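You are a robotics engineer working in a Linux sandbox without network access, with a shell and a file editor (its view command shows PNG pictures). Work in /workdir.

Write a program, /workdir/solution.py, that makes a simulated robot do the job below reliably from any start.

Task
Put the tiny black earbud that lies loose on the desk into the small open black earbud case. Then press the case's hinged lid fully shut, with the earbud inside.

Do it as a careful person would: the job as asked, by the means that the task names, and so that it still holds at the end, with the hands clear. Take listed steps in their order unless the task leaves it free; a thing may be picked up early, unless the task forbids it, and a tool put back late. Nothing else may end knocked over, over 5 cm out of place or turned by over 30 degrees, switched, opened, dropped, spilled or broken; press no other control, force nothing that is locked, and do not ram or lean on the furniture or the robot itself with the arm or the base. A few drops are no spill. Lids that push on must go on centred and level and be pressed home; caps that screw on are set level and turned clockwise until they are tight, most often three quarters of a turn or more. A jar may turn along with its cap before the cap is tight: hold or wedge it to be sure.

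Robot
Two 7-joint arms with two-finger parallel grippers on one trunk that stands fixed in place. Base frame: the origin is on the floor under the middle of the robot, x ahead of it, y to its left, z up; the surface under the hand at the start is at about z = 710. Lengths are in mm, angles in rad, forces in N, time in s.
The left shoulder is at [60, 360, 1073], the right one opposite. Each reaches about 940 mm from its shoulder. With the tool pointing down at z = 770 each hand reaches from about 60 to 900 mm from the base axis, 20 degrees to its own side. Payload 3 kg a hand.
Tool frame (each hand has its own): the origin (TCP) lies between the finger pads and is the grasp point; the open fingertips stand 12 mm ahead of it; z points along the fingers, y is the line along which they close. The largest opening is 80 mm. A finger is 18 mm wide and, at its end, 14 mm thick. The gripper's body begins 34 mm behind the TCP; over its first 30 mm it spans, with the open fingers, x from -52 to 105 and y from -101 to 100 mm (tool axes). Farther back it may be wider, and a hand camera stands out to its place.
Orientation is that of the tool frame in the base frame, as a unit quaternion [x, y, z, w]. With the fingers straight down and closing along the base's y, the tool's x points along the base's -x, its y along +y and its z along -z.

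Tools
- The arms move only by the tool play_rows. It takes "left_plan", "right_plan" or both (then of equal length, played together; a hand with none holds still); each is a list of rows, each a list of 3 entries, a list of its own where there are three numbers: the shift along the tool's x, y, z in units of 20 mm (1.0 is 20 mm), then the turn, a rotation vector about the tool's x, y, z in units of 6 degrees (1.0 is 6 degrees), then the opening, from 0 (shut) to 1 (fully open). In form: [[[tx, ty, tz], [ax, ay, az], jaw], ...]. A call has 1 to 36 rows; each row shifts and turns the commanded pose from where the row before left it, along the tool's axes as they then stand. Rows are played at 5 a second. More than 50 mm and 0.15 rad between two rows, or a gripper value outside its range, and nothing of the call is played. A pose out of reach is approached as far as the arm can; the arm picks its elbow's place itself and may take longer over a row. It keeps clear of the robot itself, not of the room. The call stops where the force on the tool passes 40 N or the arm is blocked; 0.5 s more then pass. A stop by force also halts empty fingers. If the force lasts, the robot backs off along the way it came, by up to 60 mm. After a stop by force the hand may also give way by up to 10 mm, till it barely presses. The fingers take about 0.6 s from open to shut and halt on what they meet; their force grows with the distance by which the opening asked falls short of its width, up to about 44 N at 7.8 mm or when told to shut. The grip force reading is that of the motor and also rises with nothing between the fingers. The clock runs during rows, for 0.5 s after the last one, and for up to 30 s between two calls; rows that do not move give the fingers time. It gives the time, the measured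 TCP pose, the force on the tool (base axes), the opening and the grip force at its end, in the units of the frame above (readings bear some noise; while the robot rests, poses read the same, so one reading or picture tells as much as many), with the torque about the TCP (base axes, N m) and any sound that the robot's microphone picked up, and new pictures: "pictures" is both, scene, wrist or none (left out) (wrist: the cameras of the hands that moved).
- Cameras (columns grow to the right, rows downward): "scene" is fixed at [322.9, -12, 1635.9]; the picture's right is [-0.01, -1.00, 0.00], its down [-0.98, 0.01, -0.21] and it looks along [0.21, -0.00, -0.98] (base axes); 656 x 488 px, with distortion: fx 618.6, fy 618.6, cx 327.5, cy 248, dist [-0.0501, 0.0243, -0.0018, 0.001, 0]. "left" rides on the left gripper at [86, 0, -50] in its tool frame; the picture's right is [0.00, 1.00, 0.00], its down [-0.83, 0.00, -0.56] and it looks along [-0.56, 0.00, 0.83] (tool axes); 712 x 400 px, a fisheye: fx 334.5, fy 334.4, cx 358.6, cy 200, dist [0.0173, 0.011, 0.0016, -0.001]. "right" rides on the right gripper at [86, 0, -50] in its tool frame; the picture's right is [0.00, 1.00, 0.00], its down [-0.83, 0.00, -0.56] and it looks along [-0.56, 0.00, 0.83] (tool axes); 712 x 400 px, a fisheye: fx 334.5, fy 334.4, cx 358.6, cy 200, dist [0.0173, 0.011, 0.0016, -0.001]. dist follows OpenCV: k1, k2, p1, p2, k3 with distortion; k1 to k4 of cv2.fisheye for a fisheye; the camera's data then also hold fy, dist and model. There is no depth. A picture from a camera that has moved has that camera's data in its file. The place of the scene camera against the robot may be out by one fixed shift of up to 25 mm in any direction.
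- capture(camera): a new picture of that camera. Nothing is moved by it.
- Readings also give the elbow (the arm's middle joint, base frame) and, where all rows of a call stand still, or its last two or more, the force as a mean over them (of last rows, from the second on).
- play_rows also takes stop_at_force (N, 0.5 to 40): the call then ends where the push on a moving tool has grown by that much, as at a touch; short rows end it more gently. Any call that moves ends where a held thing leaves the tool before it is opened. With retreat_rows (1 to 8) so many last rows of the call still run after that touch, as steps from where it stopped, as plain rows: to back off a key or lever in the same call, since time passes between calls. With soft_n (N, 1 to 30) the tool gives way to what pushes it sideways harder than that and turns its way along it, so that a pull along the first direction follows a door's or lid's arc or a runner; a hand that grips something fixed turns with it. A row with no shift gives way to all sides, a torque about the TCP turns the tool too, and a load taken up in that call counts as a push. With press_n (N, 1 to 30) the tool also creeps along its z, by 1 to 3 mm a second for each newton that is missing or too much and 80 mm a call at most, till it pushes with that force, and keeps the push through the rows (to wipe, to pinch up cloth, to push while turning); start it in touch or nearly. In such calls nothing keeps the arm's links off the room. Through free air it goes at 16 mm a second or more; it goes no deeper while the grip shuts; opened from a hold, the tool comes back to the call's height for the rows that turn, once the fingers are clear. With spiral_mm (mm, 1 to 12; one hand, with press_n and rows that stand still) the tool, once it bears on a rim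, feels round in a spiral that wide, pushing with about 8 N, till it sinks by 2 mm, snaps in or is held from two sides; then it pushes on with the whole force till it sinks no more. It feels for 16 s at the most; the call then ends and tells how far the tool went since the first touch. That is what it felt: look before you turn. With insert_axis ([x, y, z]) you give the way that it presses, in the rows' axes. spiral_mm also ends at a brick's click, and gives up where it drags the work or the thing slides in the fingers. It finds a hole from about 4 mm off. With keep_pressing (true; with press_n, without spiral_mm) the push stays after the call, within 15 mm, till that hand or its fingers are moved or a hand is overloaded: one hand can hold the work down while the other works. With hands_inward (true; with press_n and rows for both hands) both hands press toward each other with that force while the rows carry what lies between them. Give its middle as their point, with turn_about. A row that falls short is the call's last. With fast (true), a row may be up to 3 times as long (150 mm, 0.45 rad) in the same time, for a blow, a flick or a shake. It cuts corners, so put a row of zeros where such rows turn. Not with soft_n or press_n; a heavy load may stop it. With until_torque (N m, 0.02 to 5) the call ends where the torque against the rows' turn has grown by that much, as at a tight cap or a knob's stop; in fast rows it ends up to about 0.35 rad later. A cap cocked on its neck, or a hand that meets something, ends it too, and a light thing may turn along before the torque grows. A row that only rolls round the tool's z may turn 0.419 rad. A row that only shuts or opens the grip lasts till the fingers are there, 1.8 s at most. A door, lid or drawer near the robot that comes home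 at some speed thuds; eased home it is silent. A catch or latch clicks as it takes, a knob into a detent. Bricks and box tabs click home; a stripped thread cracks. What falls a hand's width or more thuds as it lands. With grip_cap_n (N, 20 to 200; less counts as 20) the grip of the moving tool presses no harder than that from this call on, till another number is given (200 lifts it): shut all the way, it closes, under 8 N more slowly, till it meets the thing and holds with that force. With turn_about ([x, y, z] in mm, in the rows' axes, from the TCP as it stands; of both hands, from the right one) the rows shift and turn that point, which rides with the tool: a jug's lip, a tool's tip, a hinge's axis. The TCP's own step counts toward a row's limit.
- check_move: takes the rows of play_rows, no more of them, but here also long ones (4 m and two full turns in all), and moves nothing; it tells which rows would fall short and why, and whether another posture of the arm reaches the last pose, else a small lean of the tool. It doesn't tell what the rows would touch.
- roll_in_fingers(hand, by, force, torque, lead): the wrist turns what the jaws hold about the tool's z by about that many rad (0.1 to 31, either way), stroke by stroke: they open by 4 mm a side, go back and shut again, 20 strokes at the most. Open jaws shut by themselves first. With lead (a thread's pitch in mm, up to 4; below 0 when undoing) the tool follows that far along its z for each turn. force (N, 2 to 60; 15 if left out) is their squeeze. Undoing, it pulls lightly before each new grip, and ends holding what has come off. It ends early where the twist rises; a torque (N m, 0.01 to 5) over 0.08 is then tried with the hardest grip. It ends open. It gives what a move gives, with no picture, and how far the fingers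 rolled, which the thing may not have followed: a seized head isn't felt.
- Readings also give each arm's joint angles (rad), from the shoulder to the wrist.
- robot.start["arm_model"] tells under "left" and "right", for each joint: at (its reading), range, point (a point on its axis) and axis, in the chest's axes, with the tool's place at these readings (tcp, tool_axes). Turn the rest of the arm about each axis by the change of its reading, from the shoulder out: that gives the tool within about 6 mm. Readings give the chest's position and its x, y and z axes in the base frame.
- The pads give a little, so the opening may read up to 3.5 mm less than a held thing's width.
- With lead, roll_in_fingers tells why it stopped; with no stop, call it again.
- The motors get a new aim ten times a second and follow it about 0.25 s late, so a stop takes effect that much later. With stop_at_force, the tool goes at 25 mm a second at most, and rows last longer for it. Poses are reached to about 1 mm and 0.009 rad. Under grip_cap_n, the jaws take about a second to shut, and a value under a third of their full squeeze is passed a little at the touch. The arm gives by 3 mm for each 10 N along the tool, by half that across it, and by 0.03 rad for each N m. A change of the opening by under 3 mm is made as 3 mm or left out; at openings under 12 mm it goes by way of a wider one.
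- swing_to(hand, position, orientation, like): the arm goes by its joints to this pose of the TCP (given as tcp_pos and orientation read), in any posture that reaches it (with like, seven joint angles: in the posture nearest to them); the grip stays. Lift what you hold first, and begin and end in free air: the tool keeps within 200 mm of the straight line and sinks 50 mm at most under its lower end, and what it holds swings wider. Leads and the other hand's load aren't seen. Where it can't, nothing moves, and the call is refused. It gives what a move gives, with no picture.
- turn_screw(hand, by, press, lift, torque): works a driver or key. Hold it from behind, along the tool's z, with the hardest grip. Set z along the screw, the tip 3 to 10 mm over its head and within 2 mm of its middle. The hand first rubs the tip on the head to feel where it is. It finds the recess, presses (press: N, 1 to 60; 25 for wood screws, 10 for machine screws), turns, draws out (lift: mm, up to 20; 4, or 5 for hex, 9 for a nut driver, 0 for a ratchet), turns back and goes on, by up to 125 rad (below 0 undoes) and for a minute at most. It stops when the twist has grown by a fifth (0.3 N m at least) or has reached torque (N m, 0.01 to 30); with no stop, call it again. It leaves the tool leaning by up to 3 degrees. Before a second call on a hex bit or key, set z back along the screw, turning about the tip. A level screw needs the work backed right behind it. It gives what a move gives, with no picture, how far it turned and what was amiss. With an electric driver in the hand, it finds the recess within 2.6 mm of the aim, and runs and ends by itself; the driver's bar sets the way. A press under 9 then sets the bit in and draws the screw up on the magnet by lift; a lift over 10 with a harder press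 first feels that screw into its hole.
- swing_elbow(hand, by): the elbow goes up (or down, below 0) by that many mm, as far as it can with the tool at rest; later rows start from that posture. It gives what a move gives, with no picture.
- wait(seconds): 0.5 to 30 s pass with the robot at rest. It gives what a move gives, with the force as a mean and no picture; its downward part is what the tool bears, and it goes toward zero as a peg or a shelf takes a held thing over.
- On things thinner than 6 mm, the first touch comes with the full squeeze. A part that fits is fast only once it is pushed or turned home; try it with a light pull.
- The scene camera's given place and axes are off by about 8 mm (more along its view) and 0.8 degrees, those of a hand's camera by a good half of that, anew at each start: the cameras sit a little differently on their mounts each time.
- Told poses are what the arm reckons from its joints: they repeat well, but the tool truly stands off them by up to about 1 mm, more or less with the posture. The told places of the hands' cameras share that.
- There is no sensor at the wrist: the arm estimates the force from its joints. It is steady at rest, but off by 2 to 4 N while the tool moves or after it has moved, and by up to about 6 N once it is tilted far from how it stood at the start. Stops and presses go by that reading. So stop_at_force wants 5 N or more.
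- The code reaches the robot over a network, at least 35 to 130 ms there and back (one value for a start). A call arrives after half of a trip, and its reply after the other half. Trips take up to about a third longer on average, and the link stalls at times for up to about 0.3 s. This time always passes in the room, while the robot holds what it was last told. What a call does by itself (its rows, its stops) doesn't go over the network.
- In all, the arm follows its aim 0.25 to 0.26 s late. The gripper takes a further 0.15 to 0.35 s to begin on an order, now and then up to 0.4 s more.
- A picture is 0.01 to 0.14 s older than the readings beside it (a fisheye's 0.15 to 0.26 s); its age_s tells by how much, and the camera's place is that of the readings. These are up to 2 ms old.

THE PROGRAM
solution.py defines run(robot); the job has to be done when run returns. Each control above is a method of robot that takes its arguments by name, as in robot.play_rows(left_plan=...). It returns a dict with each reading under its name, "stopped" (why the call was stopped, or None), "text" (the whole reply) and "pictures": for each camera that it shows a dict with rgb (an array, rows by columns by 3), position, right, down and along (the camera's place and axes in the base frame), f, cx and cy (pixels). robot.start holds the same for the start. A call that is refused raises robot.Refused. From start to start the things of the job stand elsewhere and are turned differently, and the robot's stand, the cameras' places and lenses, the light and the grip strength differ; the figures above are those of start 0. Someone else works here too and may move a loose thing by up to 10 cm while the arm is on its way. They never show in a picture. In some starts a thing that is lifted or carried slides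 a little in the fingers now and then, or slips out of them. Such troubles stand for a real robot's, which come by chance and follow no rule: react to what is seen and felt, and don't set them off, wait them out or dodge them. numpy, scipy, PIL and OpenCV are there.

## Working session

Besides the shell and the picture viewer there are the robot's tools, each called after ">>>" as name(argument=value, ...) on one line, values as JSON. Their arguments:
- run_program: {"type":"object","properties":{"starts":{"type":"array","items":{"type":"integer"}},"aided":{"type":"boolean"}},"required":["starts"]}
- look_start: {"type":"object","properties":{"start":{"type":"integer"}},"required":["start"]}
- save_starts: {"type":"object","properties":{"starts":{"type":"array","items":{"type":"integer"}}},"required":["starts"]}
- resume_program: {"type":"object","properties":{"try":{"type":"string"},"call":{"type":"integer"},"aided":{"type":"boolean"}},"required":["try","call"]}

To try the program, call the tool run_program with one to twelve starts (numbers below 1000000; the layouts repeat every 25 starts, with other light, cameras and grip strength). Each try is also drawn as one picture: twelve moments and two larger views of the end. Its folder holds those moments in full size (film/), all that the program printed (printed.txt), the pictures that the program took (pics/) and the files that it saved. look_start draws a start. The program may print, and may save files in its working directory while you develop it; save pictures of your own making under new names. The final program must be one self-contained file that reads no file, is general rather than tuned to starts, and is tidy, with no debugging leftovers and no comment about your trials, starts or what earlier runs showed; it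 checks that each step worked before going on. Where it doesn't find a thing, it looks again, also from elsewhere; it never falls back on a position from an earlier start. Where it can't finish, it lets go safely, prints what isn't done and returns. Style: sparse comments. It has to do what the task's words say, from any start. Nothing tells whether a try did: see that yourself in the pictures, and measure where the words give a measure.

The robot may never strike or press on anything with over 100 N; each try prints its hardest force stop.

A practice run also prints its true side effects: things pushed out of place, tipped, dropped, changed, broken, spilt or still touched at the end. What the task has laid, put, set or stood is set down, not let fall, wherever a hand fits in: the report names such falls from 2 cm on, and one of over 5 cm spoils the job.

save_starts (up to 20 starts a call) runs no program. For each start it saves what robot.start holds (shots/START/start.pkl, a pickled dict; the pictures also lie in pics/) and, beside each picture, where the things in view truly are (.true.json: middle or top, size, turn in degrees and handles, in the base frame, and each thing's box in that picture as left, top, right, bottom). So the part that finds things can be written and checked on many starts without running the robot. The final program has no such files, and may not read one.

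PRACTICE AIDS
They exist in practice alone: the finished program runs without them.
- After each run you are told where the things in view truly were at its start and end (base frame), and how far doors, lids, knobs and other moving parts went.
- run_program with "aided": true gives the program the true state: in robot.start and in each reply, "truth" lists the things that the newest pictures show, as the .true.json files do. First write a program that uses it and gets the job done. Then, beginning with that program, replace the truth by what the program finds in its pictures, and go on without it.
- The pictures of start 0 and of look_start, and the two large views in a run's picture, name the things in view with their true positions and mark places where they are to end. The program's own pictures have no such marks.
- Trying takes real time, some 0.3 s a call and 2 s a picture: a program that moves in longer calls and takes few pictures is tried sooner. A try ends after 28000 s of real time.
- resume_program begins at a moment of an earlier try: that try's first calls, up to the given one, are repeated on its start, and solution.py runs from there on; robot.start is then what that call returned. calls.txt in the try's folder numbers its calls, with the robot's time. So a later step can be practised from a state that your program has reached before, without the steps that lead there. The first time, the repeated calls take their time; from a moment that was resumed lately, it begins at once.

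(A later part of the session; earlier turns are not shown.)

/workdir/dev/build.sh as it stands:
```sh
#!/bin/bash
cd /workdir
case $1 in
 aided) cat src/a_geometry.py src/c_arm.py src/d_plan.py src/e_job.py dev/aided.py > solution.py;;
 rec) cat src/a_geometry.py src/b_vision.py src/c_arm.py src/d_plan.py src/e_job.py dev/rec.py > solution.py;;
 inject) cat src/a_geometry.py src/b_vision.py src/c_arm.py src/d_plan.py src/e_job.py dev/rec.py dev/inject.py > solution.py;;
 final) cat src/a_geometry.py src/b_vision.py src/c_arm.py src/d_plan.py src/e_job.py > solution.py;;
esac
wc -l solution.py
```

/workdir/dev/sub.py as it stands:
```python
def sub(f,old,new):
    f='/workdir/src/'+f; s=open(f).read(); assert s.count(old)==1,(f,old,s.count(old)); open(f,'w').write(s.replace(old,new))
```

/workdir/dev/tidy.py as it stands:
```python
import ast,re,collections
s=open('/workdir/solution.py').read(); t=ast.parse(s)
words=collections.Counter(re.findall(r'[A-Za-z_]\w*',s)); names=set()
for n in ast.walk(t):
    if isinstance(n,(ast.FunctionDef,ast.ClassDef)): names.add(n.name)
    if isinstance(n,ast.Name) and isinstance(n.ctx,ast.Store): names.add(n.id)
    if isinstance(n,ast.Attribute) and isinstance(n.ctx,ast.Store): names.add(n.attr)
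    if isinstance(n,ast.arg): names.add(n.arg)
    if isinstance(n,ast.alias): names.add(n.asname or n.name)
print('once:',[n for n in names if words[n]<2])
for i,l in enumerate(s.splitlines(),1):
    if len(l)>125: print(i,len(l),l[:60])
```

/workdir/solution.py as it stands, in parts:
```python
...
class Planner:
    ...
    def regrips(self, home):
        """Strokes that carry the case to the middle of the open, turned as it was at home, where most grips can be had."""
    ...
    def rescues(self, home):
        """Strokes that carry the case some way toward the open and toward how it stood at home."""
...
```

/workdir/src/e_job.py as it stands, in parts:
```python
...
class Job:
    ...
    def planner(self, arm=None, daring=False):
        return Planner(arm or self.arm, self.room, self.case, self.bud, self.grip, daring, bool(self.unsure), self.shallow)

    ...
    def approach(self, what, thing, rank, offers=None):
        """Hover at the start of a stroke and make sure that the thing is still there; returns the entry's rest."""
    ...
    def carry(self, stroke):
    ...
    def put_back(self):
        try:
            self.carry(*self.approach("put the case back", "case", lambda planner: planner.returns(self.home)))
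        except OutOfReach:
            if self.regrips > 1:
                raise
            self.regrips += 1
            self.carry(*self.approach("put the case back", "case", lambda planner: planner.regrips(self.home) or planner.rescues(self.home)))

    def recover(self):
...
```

```bash
cd /workdir/dev; python - <<'E'
from sub import sub
sub('e_job.py', '''            self.carry(*self.approach("put the case back", "case", lambda planner: planner.regrips(self.home) or planner.rescues(self.home)))
''', '''            self.carry(*self.approach("put the case back", "case",
                                      lambda planner: planner.regrips(self.home) or planner.rescues(self.home)))
''')
E
cd ..; dev/build.sh final; python dev/tidy.py; awk 'length>124{print FILENAME": "FNR": "length}' solution.py; cp solution.py solution_final_v10.py; cat src/e_job.py
```

```text
1553 solution.py
once: ['data', 'run']

# ---------------------------------------------------------------- the job

class Job:
    # High above anything that can stand on a desk in front of the robot.
    FIRST_LOOKS = np.array([[420, -150, 1090, 90, 20, 80], [400, -100, 1090, 0, 10, 80], [400, -250, 1090, 45, 10, 80.0]])
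    # The spot on the desk, the heading, the distance, the slant and the opening.
    OVERVIEWS = [([120, 110, 0], 0, 400, 14, 44), ([130, 130, 0], 90, 320, 34, 10), ([170, 220, 0], 10, 300, 50, 60),
                 ([260, 120, 0], 60, 260, 30, 60), ([150, -40, 0], 0, 280, 15, 60), ([60, 150, 0], 130, 260, 15, 60)]

    def __init__(self, robot):
        self.robot = robot
        self.arms = [Arm(robot, "right"), Arm(robot, "left")]
        self.room = self.case = self.home = self.bud = self.grip = self.way_back = None
        self.unsure = {"case", "earbud"}
        self.stowed = self.latched = self.cramped = self.ill_held = self.shallow = self.shaken = False
        self.picks = self.pulls = self.presses = self.regrips = self.false_alarms = 0
        self.glimpse = self.hunch = 0  # signs that the earbud is in the case: from pictures, from where it left the hand

    # Getting about

    def planner(self, arm=None, daring=False):
        return Planner(arm or self.arm, self.room, self.case, self.bud, self.grip, daring, bool(self.unsure), self.shallow)

    def options(self, rank, arm):
        return rank(self.planner(arm)) or [(cost + 100, *rest) for cost, *rest in rank(self.planner(arm, daring=True))]

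    def offers(self, rank, extra=lambda arm: 0):
        """Each hand that has strokes for a step, with them, the best first."""
        offers = [(arm, self.options(rank, arm)) for arm in self.arms if arm is self.arm or self.grip is None]
        return sorted((offer for offer in offers if offer[1]),
                      key=lambda offer: offer[1][0][0] + 8 * (offer[0] is not self.arm) + extra(offer[0]))

    def go(self, ranked):
        """Travel to the start of the best stroke that has a route; returns its entry, or None."""
        planner = self.planner()
        for entry in ranked:
            length = span(self.arm.pose, entry[1][0])
            routes = [(0, entry[1][:1])] if length < 12 else []
            for count, fair in ((0, 0), (2500, 1.7), (25000, 4)):
                if not routes or min(route[0] for route in routes) > fair * (length + 60):
                    routes += filter(None, [planner.route(entry[1], count)])
            if routes:
                self.way_back = None
                self.arm.move(*min(routes, key=lambda route: route[0])[1], step=22)
                return entry
        return None

    def park(self):
        offsets = combine([0], [0], (0, -110, -220), range(-180, 180, 45), (0, -20, 20), [0])
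        if not self.go(self.planner().rank(self.arm.home + offsets[:, None], span(0, offsets) / 25)):
            raise OutOfReach("no safe way to draw the hand back")

    def approach(self, what, thing, rank, offers=None):
        """Hover at the start of a stroke and make sure that the thing is still there; returns the entry's rest."""
        for arm, ranked in self.offers(rank) if offers is None else offers:
            if arm is not self.arm:
                self.park()
                self.arm = arm
                if not arm.calibrated:
                    self.calibrate()
                ranked = self.options(rank, arm)
            if entry := self.go(ranked):
                stroke = shifted(entry[1], np.broadcast_to(self.confirm(thing), entry[1][:, :3].shape))
                self.arm.move(stroke[0])
                self.way_back = stroke[0]
                return stroke, *entry[2:]
        raise OutOfReach(f"no safe way to {what}")

    # Looking

    def look(self):
        self.arm.rest()
        picture = self.robot.capture(camera=self.arm.side)["pictures"][self.arm.side]
        return View(picture, *self.arm.measured(), self.arm.read("width"), self.arm.mount, self.grip is not None)

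    def tour(self, outlooks):
        """A view from each of the outlooks that the hand can get to."""
        for *outlook, opening in outlooks:
            if self.go(self.planner().looks(*outlook, opening if self.grip is None else self.grip[1])):
                yield self.look()

    def overviews(self):
        return [(to_world(np.array(spot, float), self.room.corner), yaw + self.room.corner[3], *rest)
                for spot, yaw, *rest in self.OVERVIEWS]

    def find_desk(self):
        for arm in self.arms:
            arm.move(arm.home, step=35)
        views = []
        for pose, yaws in zip(self.FIRST_LOOKS, ([0], [0], range(-24, 25, 3))):
            self.arm.move(pose, step=35)
            views.append(self.look().mask(None))
            corner = sweep(views, desk_outline, combine(range(200, 800, 140), (-230, -90, 50), [DESK], yaws), 70, 5)[0]
            if match(views, desk_outline, corner, NO_SHIFT, 5)[0] > 0.65:
                self.room = Room(corner)
                return
        raise Retry("the desk is not in view")

    def calibrate(self):
        views, score, corner = [], 0, None
        for view in self.tour(self.overviews()):
            views.append(view)
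            if len(views) > 1:
                score, corner = calibrate(views, self.room)
            if score > 0.82:
                break
        if score < 0.6:
            raise Retry("the pictures don't fit the desk")
        if not any(arm.calibrated for arm in self.arms):
            self.room.corner = corner
        self.arm.calibrated = True
        self.search(views)

    def search(self, views):
        if "case" in self.unsure:
            case = find_case(views, self.room, self.case, self.latched)
            if case is None:
                return
            case[4] = np.clip(case[4], 0, LID_OPEN)
            self.case, self.home = case, case.copy() if self.home is None else self.home
            self.unsure.remove("case")
        if "earbud" in self.unsure:
            bud = find_bud(views, self.room, self.case)
            if bud is not None:
                self.bud, self.hunch, self.glimpse = bud, 0, 0
                self.unsure.remove("earbud")
            elif self.picks:
                self.glimpse = max(self.glimpse, filled(views[-1], self.case))
                if self.hunch == 1 and self.glimpse > 0.6:
                    self.stowed, self.unsure = True, set()

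    def survey(self):
        """Look for what may have moved: first where it was, then all over the desk."""
        last, yaw = self.case if "case" in self.unsure or self.bud is None else self.bud, self.arm.pose[3]
        if self.bud is None and self.grip is None and self.picks:
            yaw = self.case[3] + 90 + np.clip(wrap(yaw - self.case[3] - 90), -90, 90)  # not from behind the lid
        near = [] if last is None else [(last[:3], yaw, 190, 17, 60), (last[:3], yaw + 80, 230, 17, 60)]
        for view in self.tour(near + self.overviews()):
            self.search([view])
            if not self.unsure:
                return
        if self.unsure == {"earbud"} and self.glimpse + self.hunch > 0.64:  # it lies nowhere else
            self.stowed, self.unsure = True, set()
        else:
            raise Retry(f"the {min(self.unsure)} is nowhere to be seen")

    def confirm(self, thing):
        """The slight shift by which the thing's place is corrected."""
        outline, place = (case_outline, self.case) if thing == "case" else (bud_outline, self.bud)
        score, rival, shift = slip(self.look().mask(self.room), outline, place)
        if score < 0.45 - 0.1 * self.false_alarms or rival > 0.17 + 0.1 * self.false_alarms:
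            self.false_alarms += 1
            raise Retry(f"the {thing} is not seen where it was")
        self.false_alarms = 0
        place[:3] += shift
        return shift

    # Handling

    def lower(self, goal, short):
        """Go down gently; a touch up to that far short of the goal counts as arriving."""
        try:
            self.arm.move(goal, stop_at_force=9)
        except Retry:
            if self.arm.pose[2] > goal[2] + short:
                raise

    def trail(self, stroke, case):
        _, hook, end, way_out = stroke
        self.lower(hook, 1)
        self.way_back = None
        self.arm.move(end, way_out)
        self.case = case
        self.unsure.add("case")

    def carry(self, stroke):
        _, grip, *carry, way_out = stroke
        self.lower(grip, 2)
        if self.arm.squeeze() < grip[5] / 4:
            raise Retry("the case is not between the fingers")
        self.way_back = None
        self.arm.move(*carry[:-1])
        self.set_down(opened(carry[-1], min(grip[5] - 3, 77)), 12)
        self.case[:4] = np.r_[to_world(to_local(self.case[:3], grip), carry[-1]), self.case[3] + carry[-1][3] - grip[3]]
        self.unsure.add("case")
        self.arm.move(way_out)

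    def pull(self, worker, needed=True):
        """Bring the case into the open: with one finger in it or, if that can't be done, by its lid."""
        def rank(planner):
            return planner.pulls(worker, self.home, needed) or (planner.rescues(self.home) if needed else [])

        if self.pulls > 5:
            raise OutOfReach("moving the case makes no room")
        stroke, *place = self.approach("bring the case out", "case", rank)
        self.pulls += 1
        (self.trail if place else self.carry)(stroke, *place)

    def pick(self, offers):
        (hover, goal), = self.approach("grip the earbud", "earbud", Planner.picks, offers)
        self.lower(goal, 2)
        width = self.arm.squeeze()
        if not 9 < width < 23:
            raise Retry("the earbud is not between the fingers")
        self.grip, self.bud, self.picks = (goal[4], round(width)), None, self.picks + 1
        self.arm.move(opened(hover, width))
        self.ill_held = width > 19 or self.picks < 3 and askew(self.look(), goal[4]) > 0.6

    def stranded(self):
        return not any(self.planner(arm).returnable(self.home) for arm in self.arms)

    def fetch(self):
        """Pick the earbud up, once the same hand can get at the case."""
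        cramped, self.cramped = self.cramped or self.stranded(), False
        roomy = {arm: not cramped and self.planner(arm).workable(12) for arm in self.arms}
        offers = self.offers(Planner.picks, lambda arm: 60 * (not roomy[arm]))
        worker = offers[0][0] if offers else self.arm
        if roomy[worker] if offers else bud_gap(self.case[:3], self.bud) > 130:
            return self.pick(offers)
        try:
            self.pull(worker, needed=cramped or not offers or not self.planner(worker).workable(TIGHT))
        except OutOfReach:
            self.pick([offer for offer in self.offers(Planner.picks) if self.planner(offer[0]).workable(GRAZING)])

    def set_down(self, goal, short):
        self.lower(goal, short)
        if self.arm.read("width") < 8:
            raise Retry("nothing is between the fingers")
        self.arm.release(max(self.arm.read("width"), goal[5] - 2) + RELEASE)
        return self.arm.pose[5]

    def insert(self, offers):
        (hover, goal), = self.approach("put the earbud in", "case", Planner.inserts, offers)
        self.ill_held = self.shallow = True  # if it meets the rim: grip anew, and don't go as deep again
        opening = self.set_down(goal, self.case[2] + CASE_RIM - 6 + tip_drop(goal[4]) - goal[2])
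        self.grip, self.shallow, self.hunch, self.unsure = None, False, 1, {"case", "earbud"}
        self.arm.move(opened(hover, opening))

    def lay_down(self):
        """Set the earbud back on the desk; returns whether there was a way to."""
        if entry := self.go(self.planner().lays()):
            self.way_back, goal = entry[1]
            opening = self.set_down(goal, 10)
            self.grip, self.bud, self.unsure = None, np.r_[goal[:2], DESK, goal[3]], {"case", "earbud"}
            self.arm.move(opened(self.way_back, opening))
        return bool(entry)

    def deliver(self):
        """Put the earbud in, or lay it down where a better grip can be had."""
        offers = self.offers(Planner.inserts)
        cost = offers[0][1][0][0] if offers else BARRED
        poor = self.ill_held or cost > self.planner().prospects()[PITCHES > -30].min() + REGRIP * self.picks
        if (poor and self.picks < 5 or self.picks < 2 and self.stranded()) and self.lay_down():
            return
        try:
            self.insert(offers)
        except OutOfReach:
            self.cramped = True
            if not self.lay_down():
                raise

    def feel(self, pose):
        """Come down on a surface expected at this pose; returns how much higher it lies."""
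        self.arm.move(raised(pose, 3), step=4, hold=2)
        unloaded = self.arm.read("ft_force")[2]
        for depth in np.arange(0, 5, 0.8):
            self.arm.move(raised(pose, -depth), step=1.5, hold=2)
            rise = self.arm.read("tcp_pos")[2] - pose[2]
            if rise + depth > 1 and self.arm.read("ft_force")[2] - unloaded > 2.5:
                return rise
        raise Retry("the finger did not meet the lid")

    def shut(self):
        stroke, = self.approach("shut the lid", "case", Planner.shuts)
        self.arm.clicked = False
        if self.case[4] > UPRIGHT:
            arc = riding(stroke[0], self.case, LEANING)
            arc = raised(arc, self.feel(arc[0]))
            arc[:, 2] -= np.interp(np.linspace(self.case[4], LEANING, len(arc)), [55, 68, 78], [0.8, 1.5, 2.6])
            self.arm.move(arc[0], hold=2)
            self.arm.move(*arc, step=2)
            self.case[4] = LEANING
        else:
            arc = riding(stroke[0], self.case, 0)
            self.presses += 1
            self.arm.move(raised(arc[0], 3), *raised(arc, -1), raised(arc[-1], -1.5 - self.presses), step=3, hold=2)
            self.latched, self.case[4] = self.case[4] == 0, 0  # a lid that was home already makes no sound
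        self.arm.move(stroke[-1])
        self.latched |= self.arm.clicked
        self.unsure.add("case")

    def close(self):
        if self.presses > 4:
            raise OutOfReach("the lid does not stay down")
        try:
            self.shut()
        except OutOfReach:
            if self.case[4] < 85:
                raise
            self.pull(self.arm)

    def put_back(self):
        try:
            self.carry(*self.approach("put the case back", "case", lambda planner: planner.returns(self.home)))
        except OutOfReach:
            if self.regrips > 1:
                raise
            self.regrips += 1
            self.carry(*self.approach("put the case back", "case",
                                      lambda planner: planner.regrips(self.home) or planner.rescues(self.home)))

    def recover(self):
        """Let go of anything but a well held earbud, back out, and trust no place."""
        self.shaken, way_back, self.way_back = False, self.way_back, None
        self.arm.rest()
        width = self.arm.read("width")
        if self.arm.squeezing and (self.grip is None or width < 8):
            self.grip, self.hunch = None, 0.15 * (np.linalg.norm(self.arm.pose[:2] - self.case[:2]) < 45)
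            self.arm.release(min(width + 10, 80))
        if self.grip is None or not self.ill_held:
            self.unsure |= {"case"} if self.stowed or self.grip else {"case", "earbud"}
        if way_back is None:
            way_back = dipping(self.arm.pose[None], max(DESK + 48 - self.arm.pose[2], 0))[0, 0]
        self.arm.move(opened(way_back, self.arm.pose[5]))

    # What comes next

    def left_to_do(self):
        astray = self.case is not None and stray(self.case, self.home) > 0.86
        steps = [(not self.stowed, "the earbud is not in the case", self.fetch if self.grip is None else self.deliver),
                 (not self.latched or self.case[4] > AJAR, "the lid is not shut", self.close),
                 (astray, "the case is out of its place", self.put_back)]
        return [step[1:] for step in steps if step[0]]

    def next_step(self):
        needs = [(self.shaken, self.recover), (self.room is None, self.find_desk),
                 (not self.arm.calibrated, self.calibrate), (self.unsure, self.survey)]
        return next(iter([step for needed, step in needs if needed] + [step for _, step in self.left_to_do()]), None)

    def work(self):
        patience = 70
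        while patience > 0 and (step := self.next_step()):
            patience -= 1
            try:
                step()
            except Retry as trouble:
                print(f"Trying again: {trouble}.")
                self.shaken, self.cramped = True, isinstance(trouble, OutOfReach)
                patience -= 8 if self.cramped else 1

    def leave(self):
        """Set down whatever is held and clear the hand."""
        for _ in range(3):
            try:
                if self.shaken:
                    self.recover()
                if self.grip is None or self.lay_down():
                    return self.room and self.park()
            except Retry:
                self.shaken = True
        print("Not done: the hand is not drawn back.")


def run(robot):
    job = Job(robot)
    job.work()
    job.leave()
    lacking = [text for text, _ in job.left_to_do()]
    print(f"Not done: {'; '.join(lacking)}." if lacking else "Done: the earbud is in the case and the lid is shut.")
```

>>> run_program(starts=[613,614,615,618,619,696,707,708,711,720,726,730])

```text
start 613: the program ran to its end; ended at 138 s after 55 calls; force stops 0; side effects: none; picture: runs/058_start613/film.png
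truly, at the start (base frame, mm): earbud middle [406.0, 137.0, 716.0], turned 91.0 degrees; earbud case middle [501.0, 40.0, 720.0], turned -47.0 degrees; earbud case lid middle [521.0, 59.0, 747.0], turned to 100.0 degrees (shut 0.0, open 100.0); microphone forearm middle [606.0, 290.0, 884.0], turned to -0.0 degrees (shut -40.0, open 60.0); microphone arm middle [535.0, 296.0, 813.0], turned to 0.0 degrees (shut -50.0, open 15.0); brown phone middle [757.0, -109.0, 828.0], turned 1.0 degrees; microphone mute button middle [521.0, 191.0, 893.0], slid to -0.0 (shut 0.0, open 2.0); headset middle [600.0, 435.0, 801.0], turned -90.0 degrees; microphone middle [514.0, 174.0, 860.0], turned to -0.0 degrees (shut -10.0, open 45.0); esc key middle [601.0, -243.0, 734.0], slid to -0.0 (shut 0.0, open 3.0); tick key middle [582.0, -243.0, 733.0], slid to -0.0 (shut 0.0, open 3.0); tab key middle [563.0, -248.0, 732.0], slid to -0.0 (shut 0.0, open 3.0); function one key middle [601.0, -262.0, 734.0], slid to -0.0 (shut 0.0, open 3.0); one key middle [582.0, -262.0, 733.0], slid to -0.0 (shut 0.0, open 3.0); caps key middle [544.0, -251.0, 731.0], slid to -0.0 (shut 0.0, open 3.0); function two key middle [601.0, -281.0, 734.0], slid to -0.0 (shut 0.0, open 3.0)
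truly, at the end (base frame, mm): earbud middle [515.0, 53.0, 720.0], turned 140.0 degrees; earbud case middle [510.0, 48.0, 720.0], turned -40.0 degrees; earbud case lid middle [510.0, 48.0, 736.0], turned to -0.0 degrees (shut 0.0, open 100.0); microphone forearm middle [606.0, 290.0, 884.0], turned to -0.0 degrees (shut -40.0, open 60.0); microphone arm middle [535.0, 296.0, 813.0], turned to 0.0 degrees (shut -50.0, open 15.0); microphone mute button middle [521.0, 191.0, 893.0], slid to -0.0 (shut 0.0, open 2.0); microphone middle [514.0, 174.0, 860.0], turned to -0.0 degrees (shut -10.0, open 45.0); aluminium wrist rest middle [443.0, -390.0, 722.0], turned -90.0 degrees; right alt key middle [506.0, -433.0, 729.0], slid to -0.0 (shut 0.0, open 3.0); headset middle [600.0, 435.0, 801.0], turned -90.0 degrees; fn key middle [506.0, -452.0, 729.0], slid to -0.0 (shut 0.0, open 3.0); right ctrl key middle [506.0, -471.0, 729.0], slid to -0.0 (shut 0.0, open 3.0); left key middle [506.0, -490.0, 729.0], slid to -0.0 (shut 0.0, open 3.0); dot key middle [525.0, -438.0, 730.0], slid to -0.0 (shut 0.0, open 3.0); slash key middle [525.0, -457.0, 730.0], slid to -0.0 (shut 0.0, open 3.0); comma key middle [525.0, -419.0, 730.0], slid to -0.0 (shut 0.0, open 3.0)
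truly, parts that move: earbud case lid turns from 0 (shut) to 100 (open) degrees: 100 at the start, -0 to 100 on the way, -0 at the end; microphone forearm turns from -40 (shut) to 60 (open) degrees: -0 at the start, -0 to -0 on the way, -0 at the end; microphone arm turns from -50 (shut) to 15 (open) degrees: 0 at the start, 0 to 0 on the way, 0 at the end; microphone mute button slides from 0 (shut) to 2 (open) mm: -0 at the start, -0 to -0 on the way, -0 at the end; microphone turns from -10 (shut) to 45 (open) degrees: -0 at the start, -0 to -0 on the way, -0 at the end; esc key slides from 0 (shut) to 3 (open) mm: -0 at the start, -0 to -0 on the way, -0 at the end; tick key slides from 0 (shut) to 3 (open) mm: -0 at the start, -0 to -0 on the way, -0 at the end; tab key slides from 0 (shut) to 3 (open) mm: -0 at the start, -0 to -0 on the way, -0 at the end
Done: the earbud is in the case and the lid is shut.

start 614: the program ran to its end; ended at 259 s after 97 calls; force stops 0; side effects: none; picture: runs/058_start614/film.png
truly, at the start (base frame, mm): earbud middle [202.0, -49.0, 716.0], turned -121.0 degrees; earbud case middle [415.0, -12.0, 720.0], turned -49.0 degrees; earbud case lid middle [436.0, 6.0, 747.0], turned to 100.0 degrees (shut 0.0, open 100.0); microphone forearm middle [406.0, 190.0, 884.0], turned to -0.0 degrees (shut -40.0, open 60.0); brown phone middle [557.0, -209.0, 828.0], turned 1.0 degrees; microphone mute button middle [321.0, 91.0, 893.0], slid to -0.0 (shut 0.0, open 2.0); microphone arm middle [335.0, 196.0, 813.0], turned to 0.0 degrees (shut -50.0, open 15.0); lantern dial middle [722.0, 149.0, 848.0], turned to 120.0 degrees (shut 0.0, open 180.0); headset middle [400.0, 335.0, 801.0], turned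 -90.0 degrees; lantern handle middle [722.0, 149.0, 836.0], turned to 0.0 degrees (shut -80.0, open 80.0); microphone middle [314.0, 74.0, 860.0], turned to -0.0 degrees (shut -10.0, open 45.0); steel tumbler middle [511.0, -44.0, 796.0], turned -90.0 degrees; esc key middle [401.0, -343.0, 734.0], slid to -0.0 (shut 0.0, open 3.0); tick key middle [382.0, -343.0, 733.0], slid to -0.0 (shut 0.0, open 3.0); function one key middle [401.0, -362.0, 734.0], slid to -0.0 (shut 0.0, open 3.0); tab key middle [363.0, -348.0, 732.0], slid to -0.0 (shut 0.0, open 3.0)
truly, at the end (base frame, mm): earbud case middle [391.0, -41.0, 720.0], turned -33.0 degrees; earbud case lid middle [391.0, -41.0, 736.0], turned to -0.0 degrees (shut 0.0, open 100.0); small monitor middle [578.0, -468.0, 846.0], turned to -0.0 degrees (shut 0.0, open 20.0); wide monitor middle [695.0, -474.0, 1135.0], turned to 0.0 degrees (shut -5.0, open 5.0); microphone forearm middle [406.0, 190.0, 884.0], turned to -0.0 degrees (shut -40.0, open 60.0); headset middle [400.0, 335.0, 801.0], turned -90.0 degrees; function five key middle [401.0, -438.0, 734.0], slid to -0.0 (shut 0.0, open 3.0); function six key middle [401.0, -457.0, 734.0], slid to -0.0 (shut 0.0, open 3.0); function four key middle [401.0, -419.0, 734.0], slid to -0.0 (shut 0.0, open 3.0); five key middle [382.0, -438.0, 733.0], slid to -0.0 (shut 0.0, open 3.0); six key middle [382.0, -457.0, 733.0], slid to -0.0 (shut 0.0, open 3.0); four key middle [382.0, -419.0, 733.0], slid to -0.0 (shut 0.0, open 3.0); function seven key middle [401.0, -476.0, 734.0], slid to -0.0 (shut 0.0, open 3.0); function three key middle [401.0, -400.0, 734.0], slid to -0.0 (shut 0.0, open 3.0); seven key middle [382.0, -476.0, 733.0], slid to -0.0 (shut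 0.0, open 3.0); t key middle [363.0, -448.0, 732.0], slid to -0.0 (shut 0.0, open 3.0)
truly, parts that move: earbud case lid turns from 0 (shut) to 100 (open) degrees: 100 at the start, -0 to 100 on the way, -0 at the end; microphone forearm turns from -40 (shut) to 60 (open) degrees: -0 at the start, -0 to -0 on the way, -0 at the end; microphone mute button slides from 0 (shut) to 2 (open) mm: -0 at the start, -0 to -0 on the way, -0 at the end; microphone arm turns from -50 (shut) to 15 (open) degrees: 0 at the start, 0 to 0 on the way, 0 at the end; lantern dial turns from 0 (shut) to 180 (open) degrees: 120 at the start, 120 to 120 on the way, 120 at the end; lantern handle turns from -80 (shut) to 80 (open) degrees: 0 at the start, 0 to 0 on the way, 0 at the end; microphone turns from -10 (shut) to 45 (open) degrees: -0 at the start, -0 to -0 on the way, -0 at the end; esc key slides from 0 (shut) to 3 (open) mm: -0 at the start, -0 to -0 on the way, -0 at the end
Done: the earbud is in the case and the lid is shut.

start 615: the program ran to its end; ended at 177 s after 66 calls; force stops 0; side effects: none; picture: runs/058_start615/film.png
truly, at the start (base frame, mm): earbud middle [460.0, -63.0, 716.0], turned -88.0 degrees; earbud case middle [365.0, -83.0, 720.0], turned -168.0 degrees; earbud case lid middle [371.0, -110.0, 747.0], turned to 100.0 degrees (shut 0.0, open 100.0); microphone forearm middle [556.0, 140.0, 884.0], turned to -0.0 degrees (shut -40.0, open 60.0); microphone mute button middle [471.0, 40.0, 893.0], slid to -0.0 (shut 0.0, open 2.0); microphone arm middle [485.0, 146.0, 813.0], turned to 0.0 degrees (shut -50.0, open 15.0); microphone middle [464.0, 24.0, 860.0], turned to -0.0 degrees (shut -10.0, open 45.0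); brown phone middle [707.0, -259.0, 828.0], turned 1.0 degrees; headset middle [550.0, 285.0, 801.0], turned -90.0 degrees; esc key middle [551.0, -394.0, 734.0], slid to -0.0 (shut 0.0, open 3.0); tick key middle [532.0, -394.0, 733.0], slid to -0.0 (shut 0.0, open 3.0); small monitor middle [728.0, -518.0, 846.0], turned to -0.0 degrees (shut 0.0, open 20.0); function one key middle [551.0, -413.0, 734.0], slid to -0.0 (shut 0.0, open 3.0); one key middle [532.0, -413.0, 733.0], slid to -0.0 (shut 0.0, open 3.0); tab key middle [513.0, -398.0, 732.0], slid to -0.0 (shut 0.0, open 3.0); function two key middle [551.0, -432.0, 734.0], slid to -0.0 (shut 0.0, open 3.0)
truly, at the end (base frame, mm): earbud case middle [366.0, -85.0, 720.0], turned -168.0 degrees; earbud case lid middle [366.0, -85.0, 736.0], turned to -0.0 degrees (shut 0.0, open 100.0); left alt key middle [456.0, -443.0, 729.0], slid to -0.0 (shut 0.0, open 3.0); sys key middle [456.0, -420.0, 729.0], slid to -0.0 (shut 0.0, open 3.0); left ctrl key middle [456.0, -396.0, 729.0], slid to -0.0 (shut 0.0, open 3.0); z key middle [475.0, -436.0, 730.0], slid to -0.0 (shut 0.0, open 3.0); x key middle [475.0, -455.0, 730.0], slid to -0.0 (shut 0.0, open 3.0); c key middle [475.0, -474.0, 730.0], slid to -0.0 (shut 0.0, open 3.0); left shift key middle [475.0, -405.0, 730.0], slid to -0.0 (shut 0.0, open 3.0); v key middle [475.0, -493.0, 730.0], slid to -0.0 (shut 0.0, open 3.0); s key middle [494.0, -446.0, 731.0], slid to -0.0 (shut 0.0, open 3.0); a key middle [494.0, -427.0, 731.0], slid to -0.0 (shut 0.0, open 3.0); space key middle [456.0, -515.0, 729.0], slid to -0.0 (shut 0.0, open 3.0); d key middle [494.0, -465.0, 731.0], slid to -0.0 (shut 0.0, open 3.0); caps key middle [494.0, -401.0, 731.0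], slid to -0.0 (shut 0.0, open 3.0); f key middle [494.0, -484.0, 731.0], slid to -0.0 (shut 0.0, open 3.0)
truly, parts that move: earbud case lid turns from 0 (shut) to 100 (open) degrees: 100 at the start, -0 to 100 on the way, -0 at the end; microphone forearm turns from -40 (shut) to 60 (open) degrees: -0 at the start, -0 to -0 on the way, -0 at the end; microphone mute button slides from 0 (shut) to 2 (open) mm: -0 at the start, -0 to -0 on the way, -0 at the end; microphone arm turns from -50 (shut) to 15 (open) degrees: 0 at the start, 0 to 0 on the way, 0 at the end; microphone turns from -10 (shut) to 45 (open) degrees: -0 at the start, -0 to -0 on the way, -0 at the end; esc key slides from 0 (shut) to 3 (open) mm: -0 at the start, -0 to -0 on the way, -0 at the end; tick key slides from 0 (shut) to 3 (open) mm: -0 at the start, -0 to -0 on the way, -0 at the end; small monitor turns from 0 (shut) to 20 (open) degrees: -0 at the start, -0 to -0 on the way, -0 at the end
Done: the earbud is in the case and the lid is shut.

start 618: the program ran to its end; ended at 253 s after 79 calls; force stops 0; side effects: none; picture: runs/058_start618/film.png
truly, at the start (base frame, mm): earbud middle [646.0, 55.0, 716.0], turned -61.0 degrees; earbud case middle [485.0, 155.0, 720.0], turned 155.0 degrees; earbud case lid middle [474.0, 130.0, 747.0], turned to 100.0 degrees (shut 0.0, open 100.0); microphone mute button middle [571.0, 190.0, 893.0], slid to -0.0 (shut 0.0, open 2.0); microphone forearm middle [656.0, 290.0, 884.0], turned to -0.0 degrees (shut -40.0, open 60.0); microphone arm middle [585.0, 296.0, 813.0], turned to 0.0 degrees (shut -50.0, open 15.0); microphone middle [564.0, 174.0, 860.0], turned to -0.0 degrees (shut -10.0, open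 45.0); left ctrl key middle [556.0, -246.0, 729.0], slid to -0.0 (shut 0.0, open 3.0); left shift key middle [575.0, -255.0, 730.0], slid to -0.0 (shut 0.0, open 3.0); caps key middle [594.0, -251.0, 731.0], slid to -0.0 (shut 0.0, open 3.0); sys key middle [556.0, -270.0, 729.0], slid to -0.0 (shut 0.0, open 3.0); tab key middle [613.0, -248.0, 732.0], slid to -0.0 (shut 0.0, open 3.0); tick key middle [632.0, -244.0, 733.0], slid to -0.0 (shut 0.0, open 3.0); a key middle [594.0, -277.0, 731.0], slid to -0.0 (shut 0.0, open 3.0); z key middle [575.0, -286.0, 730.0], slid to -0.0 (shut 0.0, open 3.0); q key middle [613.0, -272.0, 732.0], slid to -0.0 (shut 0.0, open 3.0)
truly, at the end (base frame, mm): earbud case middle [492.0, 130.0, 720.0], turned 166.0 degrees; earbud case lid middle [492.0, 130.0, 736.0], turned to -0.0 degrees (shut 0.0, open 100.0); microphone arm middle [585.0, 296.0, 813.0], turned to 0.0 degrees (shut -50.0, open 15.0); microphone mute button middle [571.0, 190.0, 893.0], slid to -0.0 (shut 0.0, open 2.0); microphone forearm middle [656.0, 290.0, 884.0], turned to -0.0 degrees (shut -40.0, open 60.0); aluminium wrist rest middle [493.0, -390.0, 722.0], turned -90.0 degrees; microphone middle [564.0, 174.0, 860.0], turned to -0.0 degrees (shut -10.0, open 45.0); right alt key middle [556.0, -434.0, 729.0], slid to -0.0 (shut 0.0, open 3.0); fn key middle [556.0, -453.0, 729.0], slid to -0.0 (shut 0.0, open 3.0); right ctrl key middle [556.0, -472.0, 729.0], slid to -0.0 (shut 0.0, open 3.0); left key middle [556.0, -491.0, 729.0], slid to -0.0 (shut 0.0, open 3.0); down key middle [556.0, -510.0, 729.0], slid to -0.0 (shut 0.0, open 3.0); space key middle [556.0, -365.0, 729.0], slid to -0.0 (shut 0.0, open 3.0); dot key middle [575.0, -438.0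, 730.0], slid to -0.0 (shut 0.0, open 3.0); slash key middle [575.0, -457.0, 730.0], slid to -0.0 (shut 0.0, open 3.0); comma key middle [575.0, -419.0, 730.0], slid to -0.0 (shut 0.0, open 3.0)
truly, parts that move: earbud case lid turns from 0 (shut) to 100 (open) degrees: 100 at the start, -0 to 100 on the way, -0 at the end; microphone mute button slides from 0 (shut) to 2 (open) mm: -0 at the start, -0 to -0 on the way, -0 at the end; microphone forearm turns from -40 (shut) to 60 (open) degrees: -0 at the start, -0 to -0 on the way, -0 at the end; microphone arm turns from -50 (shut) to 15 (open) degrees: 0 at the start, 0 to 0 on the way, 0 at the end; microphone turns from -10 (shut) to 45 (open) degrees: -0 at the start, -0 to -0 on the way, -0 at the end; left ctrl key slides from 0 (shut) to 3 (open) mm: -0 at the start, -0 to -0 on the way, -0 at the end; left shift key slides from 0 (shut) to 3 (open) mm: -0 at the start, -0 to -0 on the way, -0 at the end; caps key slides from 0 (shut) to 3 (open) mm: -0 at the start, -0 to -0 on the way, -0 at the end
Done: the earbud is in the case and the lid is shut.

start 619: the program ran to its end; ended at 211 s after 70 calls; force stops 0; side effects: none; picture: runs/058_start619/film.png
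truly, at the start (base frame, mm): earbud middle [363.0, 107.0, 716.0], turned -58.0 degrees; earbud case middle [448.0, 143.0, 720.0], turned 89.0 degrees; earbud case lid middle [421.0, 144.0, 747.0], turned to 100.0 degrees (shut 0.0, open 100.0); microphone forearm middle [456.0, 340.0, 884.0], turned to -0.0 degrees (shut -40.0, open 60.0); brown phone middle [607.0, -59.0, 828.0], turned 1.0 degrees; headset middle [450.0, 485.0, 801.0], turned -90.0 degrees; microphone arm middle [385.0, 346.0, 813.0], turned to 0.0 degrees (shut -50.0, open 15.0); steel tumbler middle [561.0, 106.0, 796.0], turned -90.0 degrees; lantern dial middle [772.0, 299.0, 848.0], turned to 120.0 degrees (shut 0.0, open 180.0); microphone mute button middle [371.0, 240.0, 893.0], slid to -0.0 (shut 0.0, open 2.0); lantern handle middle [772.0, 299.0, 836.0], turned to 0.0 degrees (shut -80.0, open 80.0); microphone middle [364.0, 224.0, 860.0], turned to -0.0 degrees (shut -10.0, open 45.0); table lantern middle [772.0, 299.0, 777.0], turned -98.0 degrees; small monitor middle [628.0, -318.0, 846.0], turned to -0.0 degrees (shut 0.0, open 20.0); esc key middle [451.0, -194.0, 734.0], slid to -0.0 (shut 0.0, open 3.0); wide monitor middle [745.0, -324.0, 1135.0], turned to 0.0 degrees (shut -5.0, open 5.0)
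truly, at the end (base frame, mm): earbud middle [450.0, 153.0, 720.0], turned 98.0 degrees; earbud case middle [448.0, 143.0, 720.0], turned 88.0 degrees; earbud case lid middle [448.0, 143.0, 736.0], turned to -0.0 degrees (shut 0.0, open 100.0); microphone forearm middle [456.0, 340.0, 884.0], turned to -0.0 degrees (shut -40.0, open 60.0); microphone mute button middle [371.0, 240.0, 893.0], slid to -0.0 (shut 0.0, open 2.0); microphone arm middle [385.0, 346.0, 813.0], turned to 0.0 degrees (shut -50.0, open 15.0); microphone middle [364.0, 224.0, 860.0], turned to -0.0 degrees (shut -10.0, open 45.0); headset middle [450.0, 485.0, 801.0], turned -90.0 degrees; del key middle [451.0, -479.0, 739.0], slid to -0.0 (shut 0.0, open 3.0); close bracket key middle [413.0, -431.0, 732.0], slid to -0.0 (shut 0.0, open 3.0); enter key middle [394.0, -448.0, 731.0], slid to -0.0 (shut 0.0, open 3.0); backslash key middle [413.0, -455.0, 732.0], slid to -0.0 (shut 0.0, open 3.0); quote key middle [394.0, -417.0, 731.0], slid to -0.0 (shut 0.0, open 3.0); back key middle [432.0, -450.0, 733.0], slid to -0.0 (shut 0.0, open 3.0); open bracket key middle [413.0, -412.0, 732.0], slid to -0.0 (shut 0.0, open 3.0); equals key middle [432.0, -422.0, 733.0], slid to -0.0 (shut 0.0, open 3.0)
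truly, parts that move: earbud case lid turns from 0 (shut) to 100 (open) degrees: 100 at the start, -0 to 100 on the way, -0 at the end; microphone forearm turns from -40 (shut) to 60 (open) degrees: -0 at the start, -0 to -0 on the way, -0 at the end; microphone arm turns from -50 (shut) to 15 (open) degrees: 0 at the start, 0 to 0 on the way, 0 at the end; lantern dial turns from 0 (shut) to 180 (open) degrees: 120 at the start, 120 to 120 on the way, 120 at the end; microphone mute button slides from 0 (shut) to 2 (open) mm: -0 at the start, -0 to -0 on the way, -0 at the end; lantern handle turns from -80 (shut) to 80 (open) degrees: 0 at the start, 0 to 0 on the way, 0 at the end; microphone turns from -10 (shut) to 45 (open) degrees: -0 at the start, -0 to -0 on the way, -0 at the end; small monitor turns from 0 (shut) to 20 (open) degrees: -0 at the start, -0 to -0 on the way, -0 at the end
Done: the earbud is in the case and the lid is shut.

start 696: the program ran to its end; ended at 351 s after 107 calls; force stops 0; side effects: none; picture: runs/058_start696/film.png
truly, at the start (base frame, mm): earbud middle [363.0, -70.0, 716.0], turned 152.0 degrees; earbud case middle [487.0, 107.0, 720.0], turned -45.0 degrees; earbud case lid middle [506.0, 126.0, 747.0], turned to 100.0 degrees (shut 0.0, open 100.0); microphone forearm middle [456.0, 240.0, 884.0], turned to -0.0 degrees (shut -40.0, open 60.0); brown phone middle [607.0, -159.0, 828.0], turned 1.0 degrees; microphone arm middle [385.0, 246.0, 813.0], turned to 0.0 degrees (shut -50.0, open 15.0); headset middle [450.0, 385.0, 801.0], turned -90.0 degrees; microphone mute button middle [371.0, 140.0, 893.0], slid to -0.0 (shut 0.0, open 2.0); lantern dial middle [772.0, 199.0, 848.0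], turned to 120.0 degrees (shut 0.0, open 180.0); lantern handle middle [772.0, 199.0, 836.0], turned to 0.0 degrees (shut -80.0, open 80.0); microphone middle [364.0, 124.0, 860.0], turned to -0.0 degrees (shut -10.0, open 45.0); wide monitor middle [745.0, -424.0, 1135.0], turned to 0.0 degrees (shut -5.0, open 5.0); steel tumbler middle [561.0, 6.0, 796.0], turned -90.0 degrees; table lantern middle [772.0, 199.0, 777.0], turned -98.0 degrees; small monitor middle [628.0, -418.0, 846.0], turned to -0.0 degrees (shut 0.0, open 20.0); esc key middle [451.0, -294.0, 734.0], slid to -0.0 (shut 0.0, open 3.0)
truly, at the end (base frame, mm): earbud case middle [467.0, 81.0, 720.0], turned -59.0 degrees; earbud case lid middle [467.0, 81.0, 736.0], turned to -0.0 degrees (shut 0.0, open 100.0); microphone forearm middle [456.0, 240.0, 884.0], turned to -0.0 degrees (shut -40.0, open 60.0); headset middle [450.0, 385.0, 801.0], turned -90.0 degrees; microphone arm middle [385.0, 246.0, 813.0], turned to 0.0 degrees (shut -50.0, open 15.0); small monitor middle [628.0, -418.0, 846.0], turned to -0.0 degrees (shut 0.0, open 20.0); u key middle [413.0, -436.0, 732.0], slid to -0.0 (shut 0.0, open 3.0); j key middle [394.0, -441.0, 731.0], slid to -0.0 (shut 0.0, open 3.0); i key middle [413.0, -455.0, 732.0], slid to -0.0 (shut 0.0, open 3.0); h key middle [394.0, -422.0, 731.0], slid to -0.0 (shut 0.0, open 3.0); k key middle [394.0, -460.0, 731.0], slid to -0.0 (shut 0.0, open 3.0); y key middle [413.0, -417.0, 732.0], slid to -0.0 (shut 0.0, open 3.0); eight key middle [432.0, -446.0, 733.0], slid to -0.0 (shut 0.0, open 3.0); seven key middle [432.0, -427.0, 733.0], slid to -0.0 (shut 0.0, open 3.0); o key middle [413.0, -474.0, 732.0], slid to -0.0 (shut 0.0, open 3.0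); nine key middle [432.0, -465.0, 733.0], slid to -0.0 (shut 0.0, open 3.0)
truly, parts that move: earbud case lid turns from 0 (shut) to 100 (open) degrees: 100 at the start, -0 to 100 on the way, -0 at the end; microphone forearm turns from -40 (shut) to 60 (open) degrees: -0 at the start, -0 to -0 on the way, -0 at the end; microphone arm turns from -50 (shut) to 15 (open) degrees: 0 at the start, 0 to 0 on the way, 0 at the end; microphone mute button slides from 0 (shut) to 2 (open) mm: -0 at the start, -0 to -0 on the way, -0 at the end; lantern dial turns from 0 (shut) to 180 (open) degrees: 120 at the start, 120 to 120 on the way, 120 at the end; lantern handle turns from -80 (shut) to 80 (open) degrees: 0 at the start, 0 to 0 on the way, 0 at the end; microphone turns from -10 (shut) to 45 (open) degrees: -0 at the start, -0 to -0 on the way, -0 at the end; wide monitor turns from -5 (shut) to 5 (open) degrees: 0 at the start, 0 to 0 on the way, 0 at the end
Trying again: the case is not seen where it was.
Done: the earbud is in the case and the lid is shut.

start 707: the program ran to its end; ended at 210 s after 63 calls; force stops 0; side effects: none; picture: runs/058_start707/film.png
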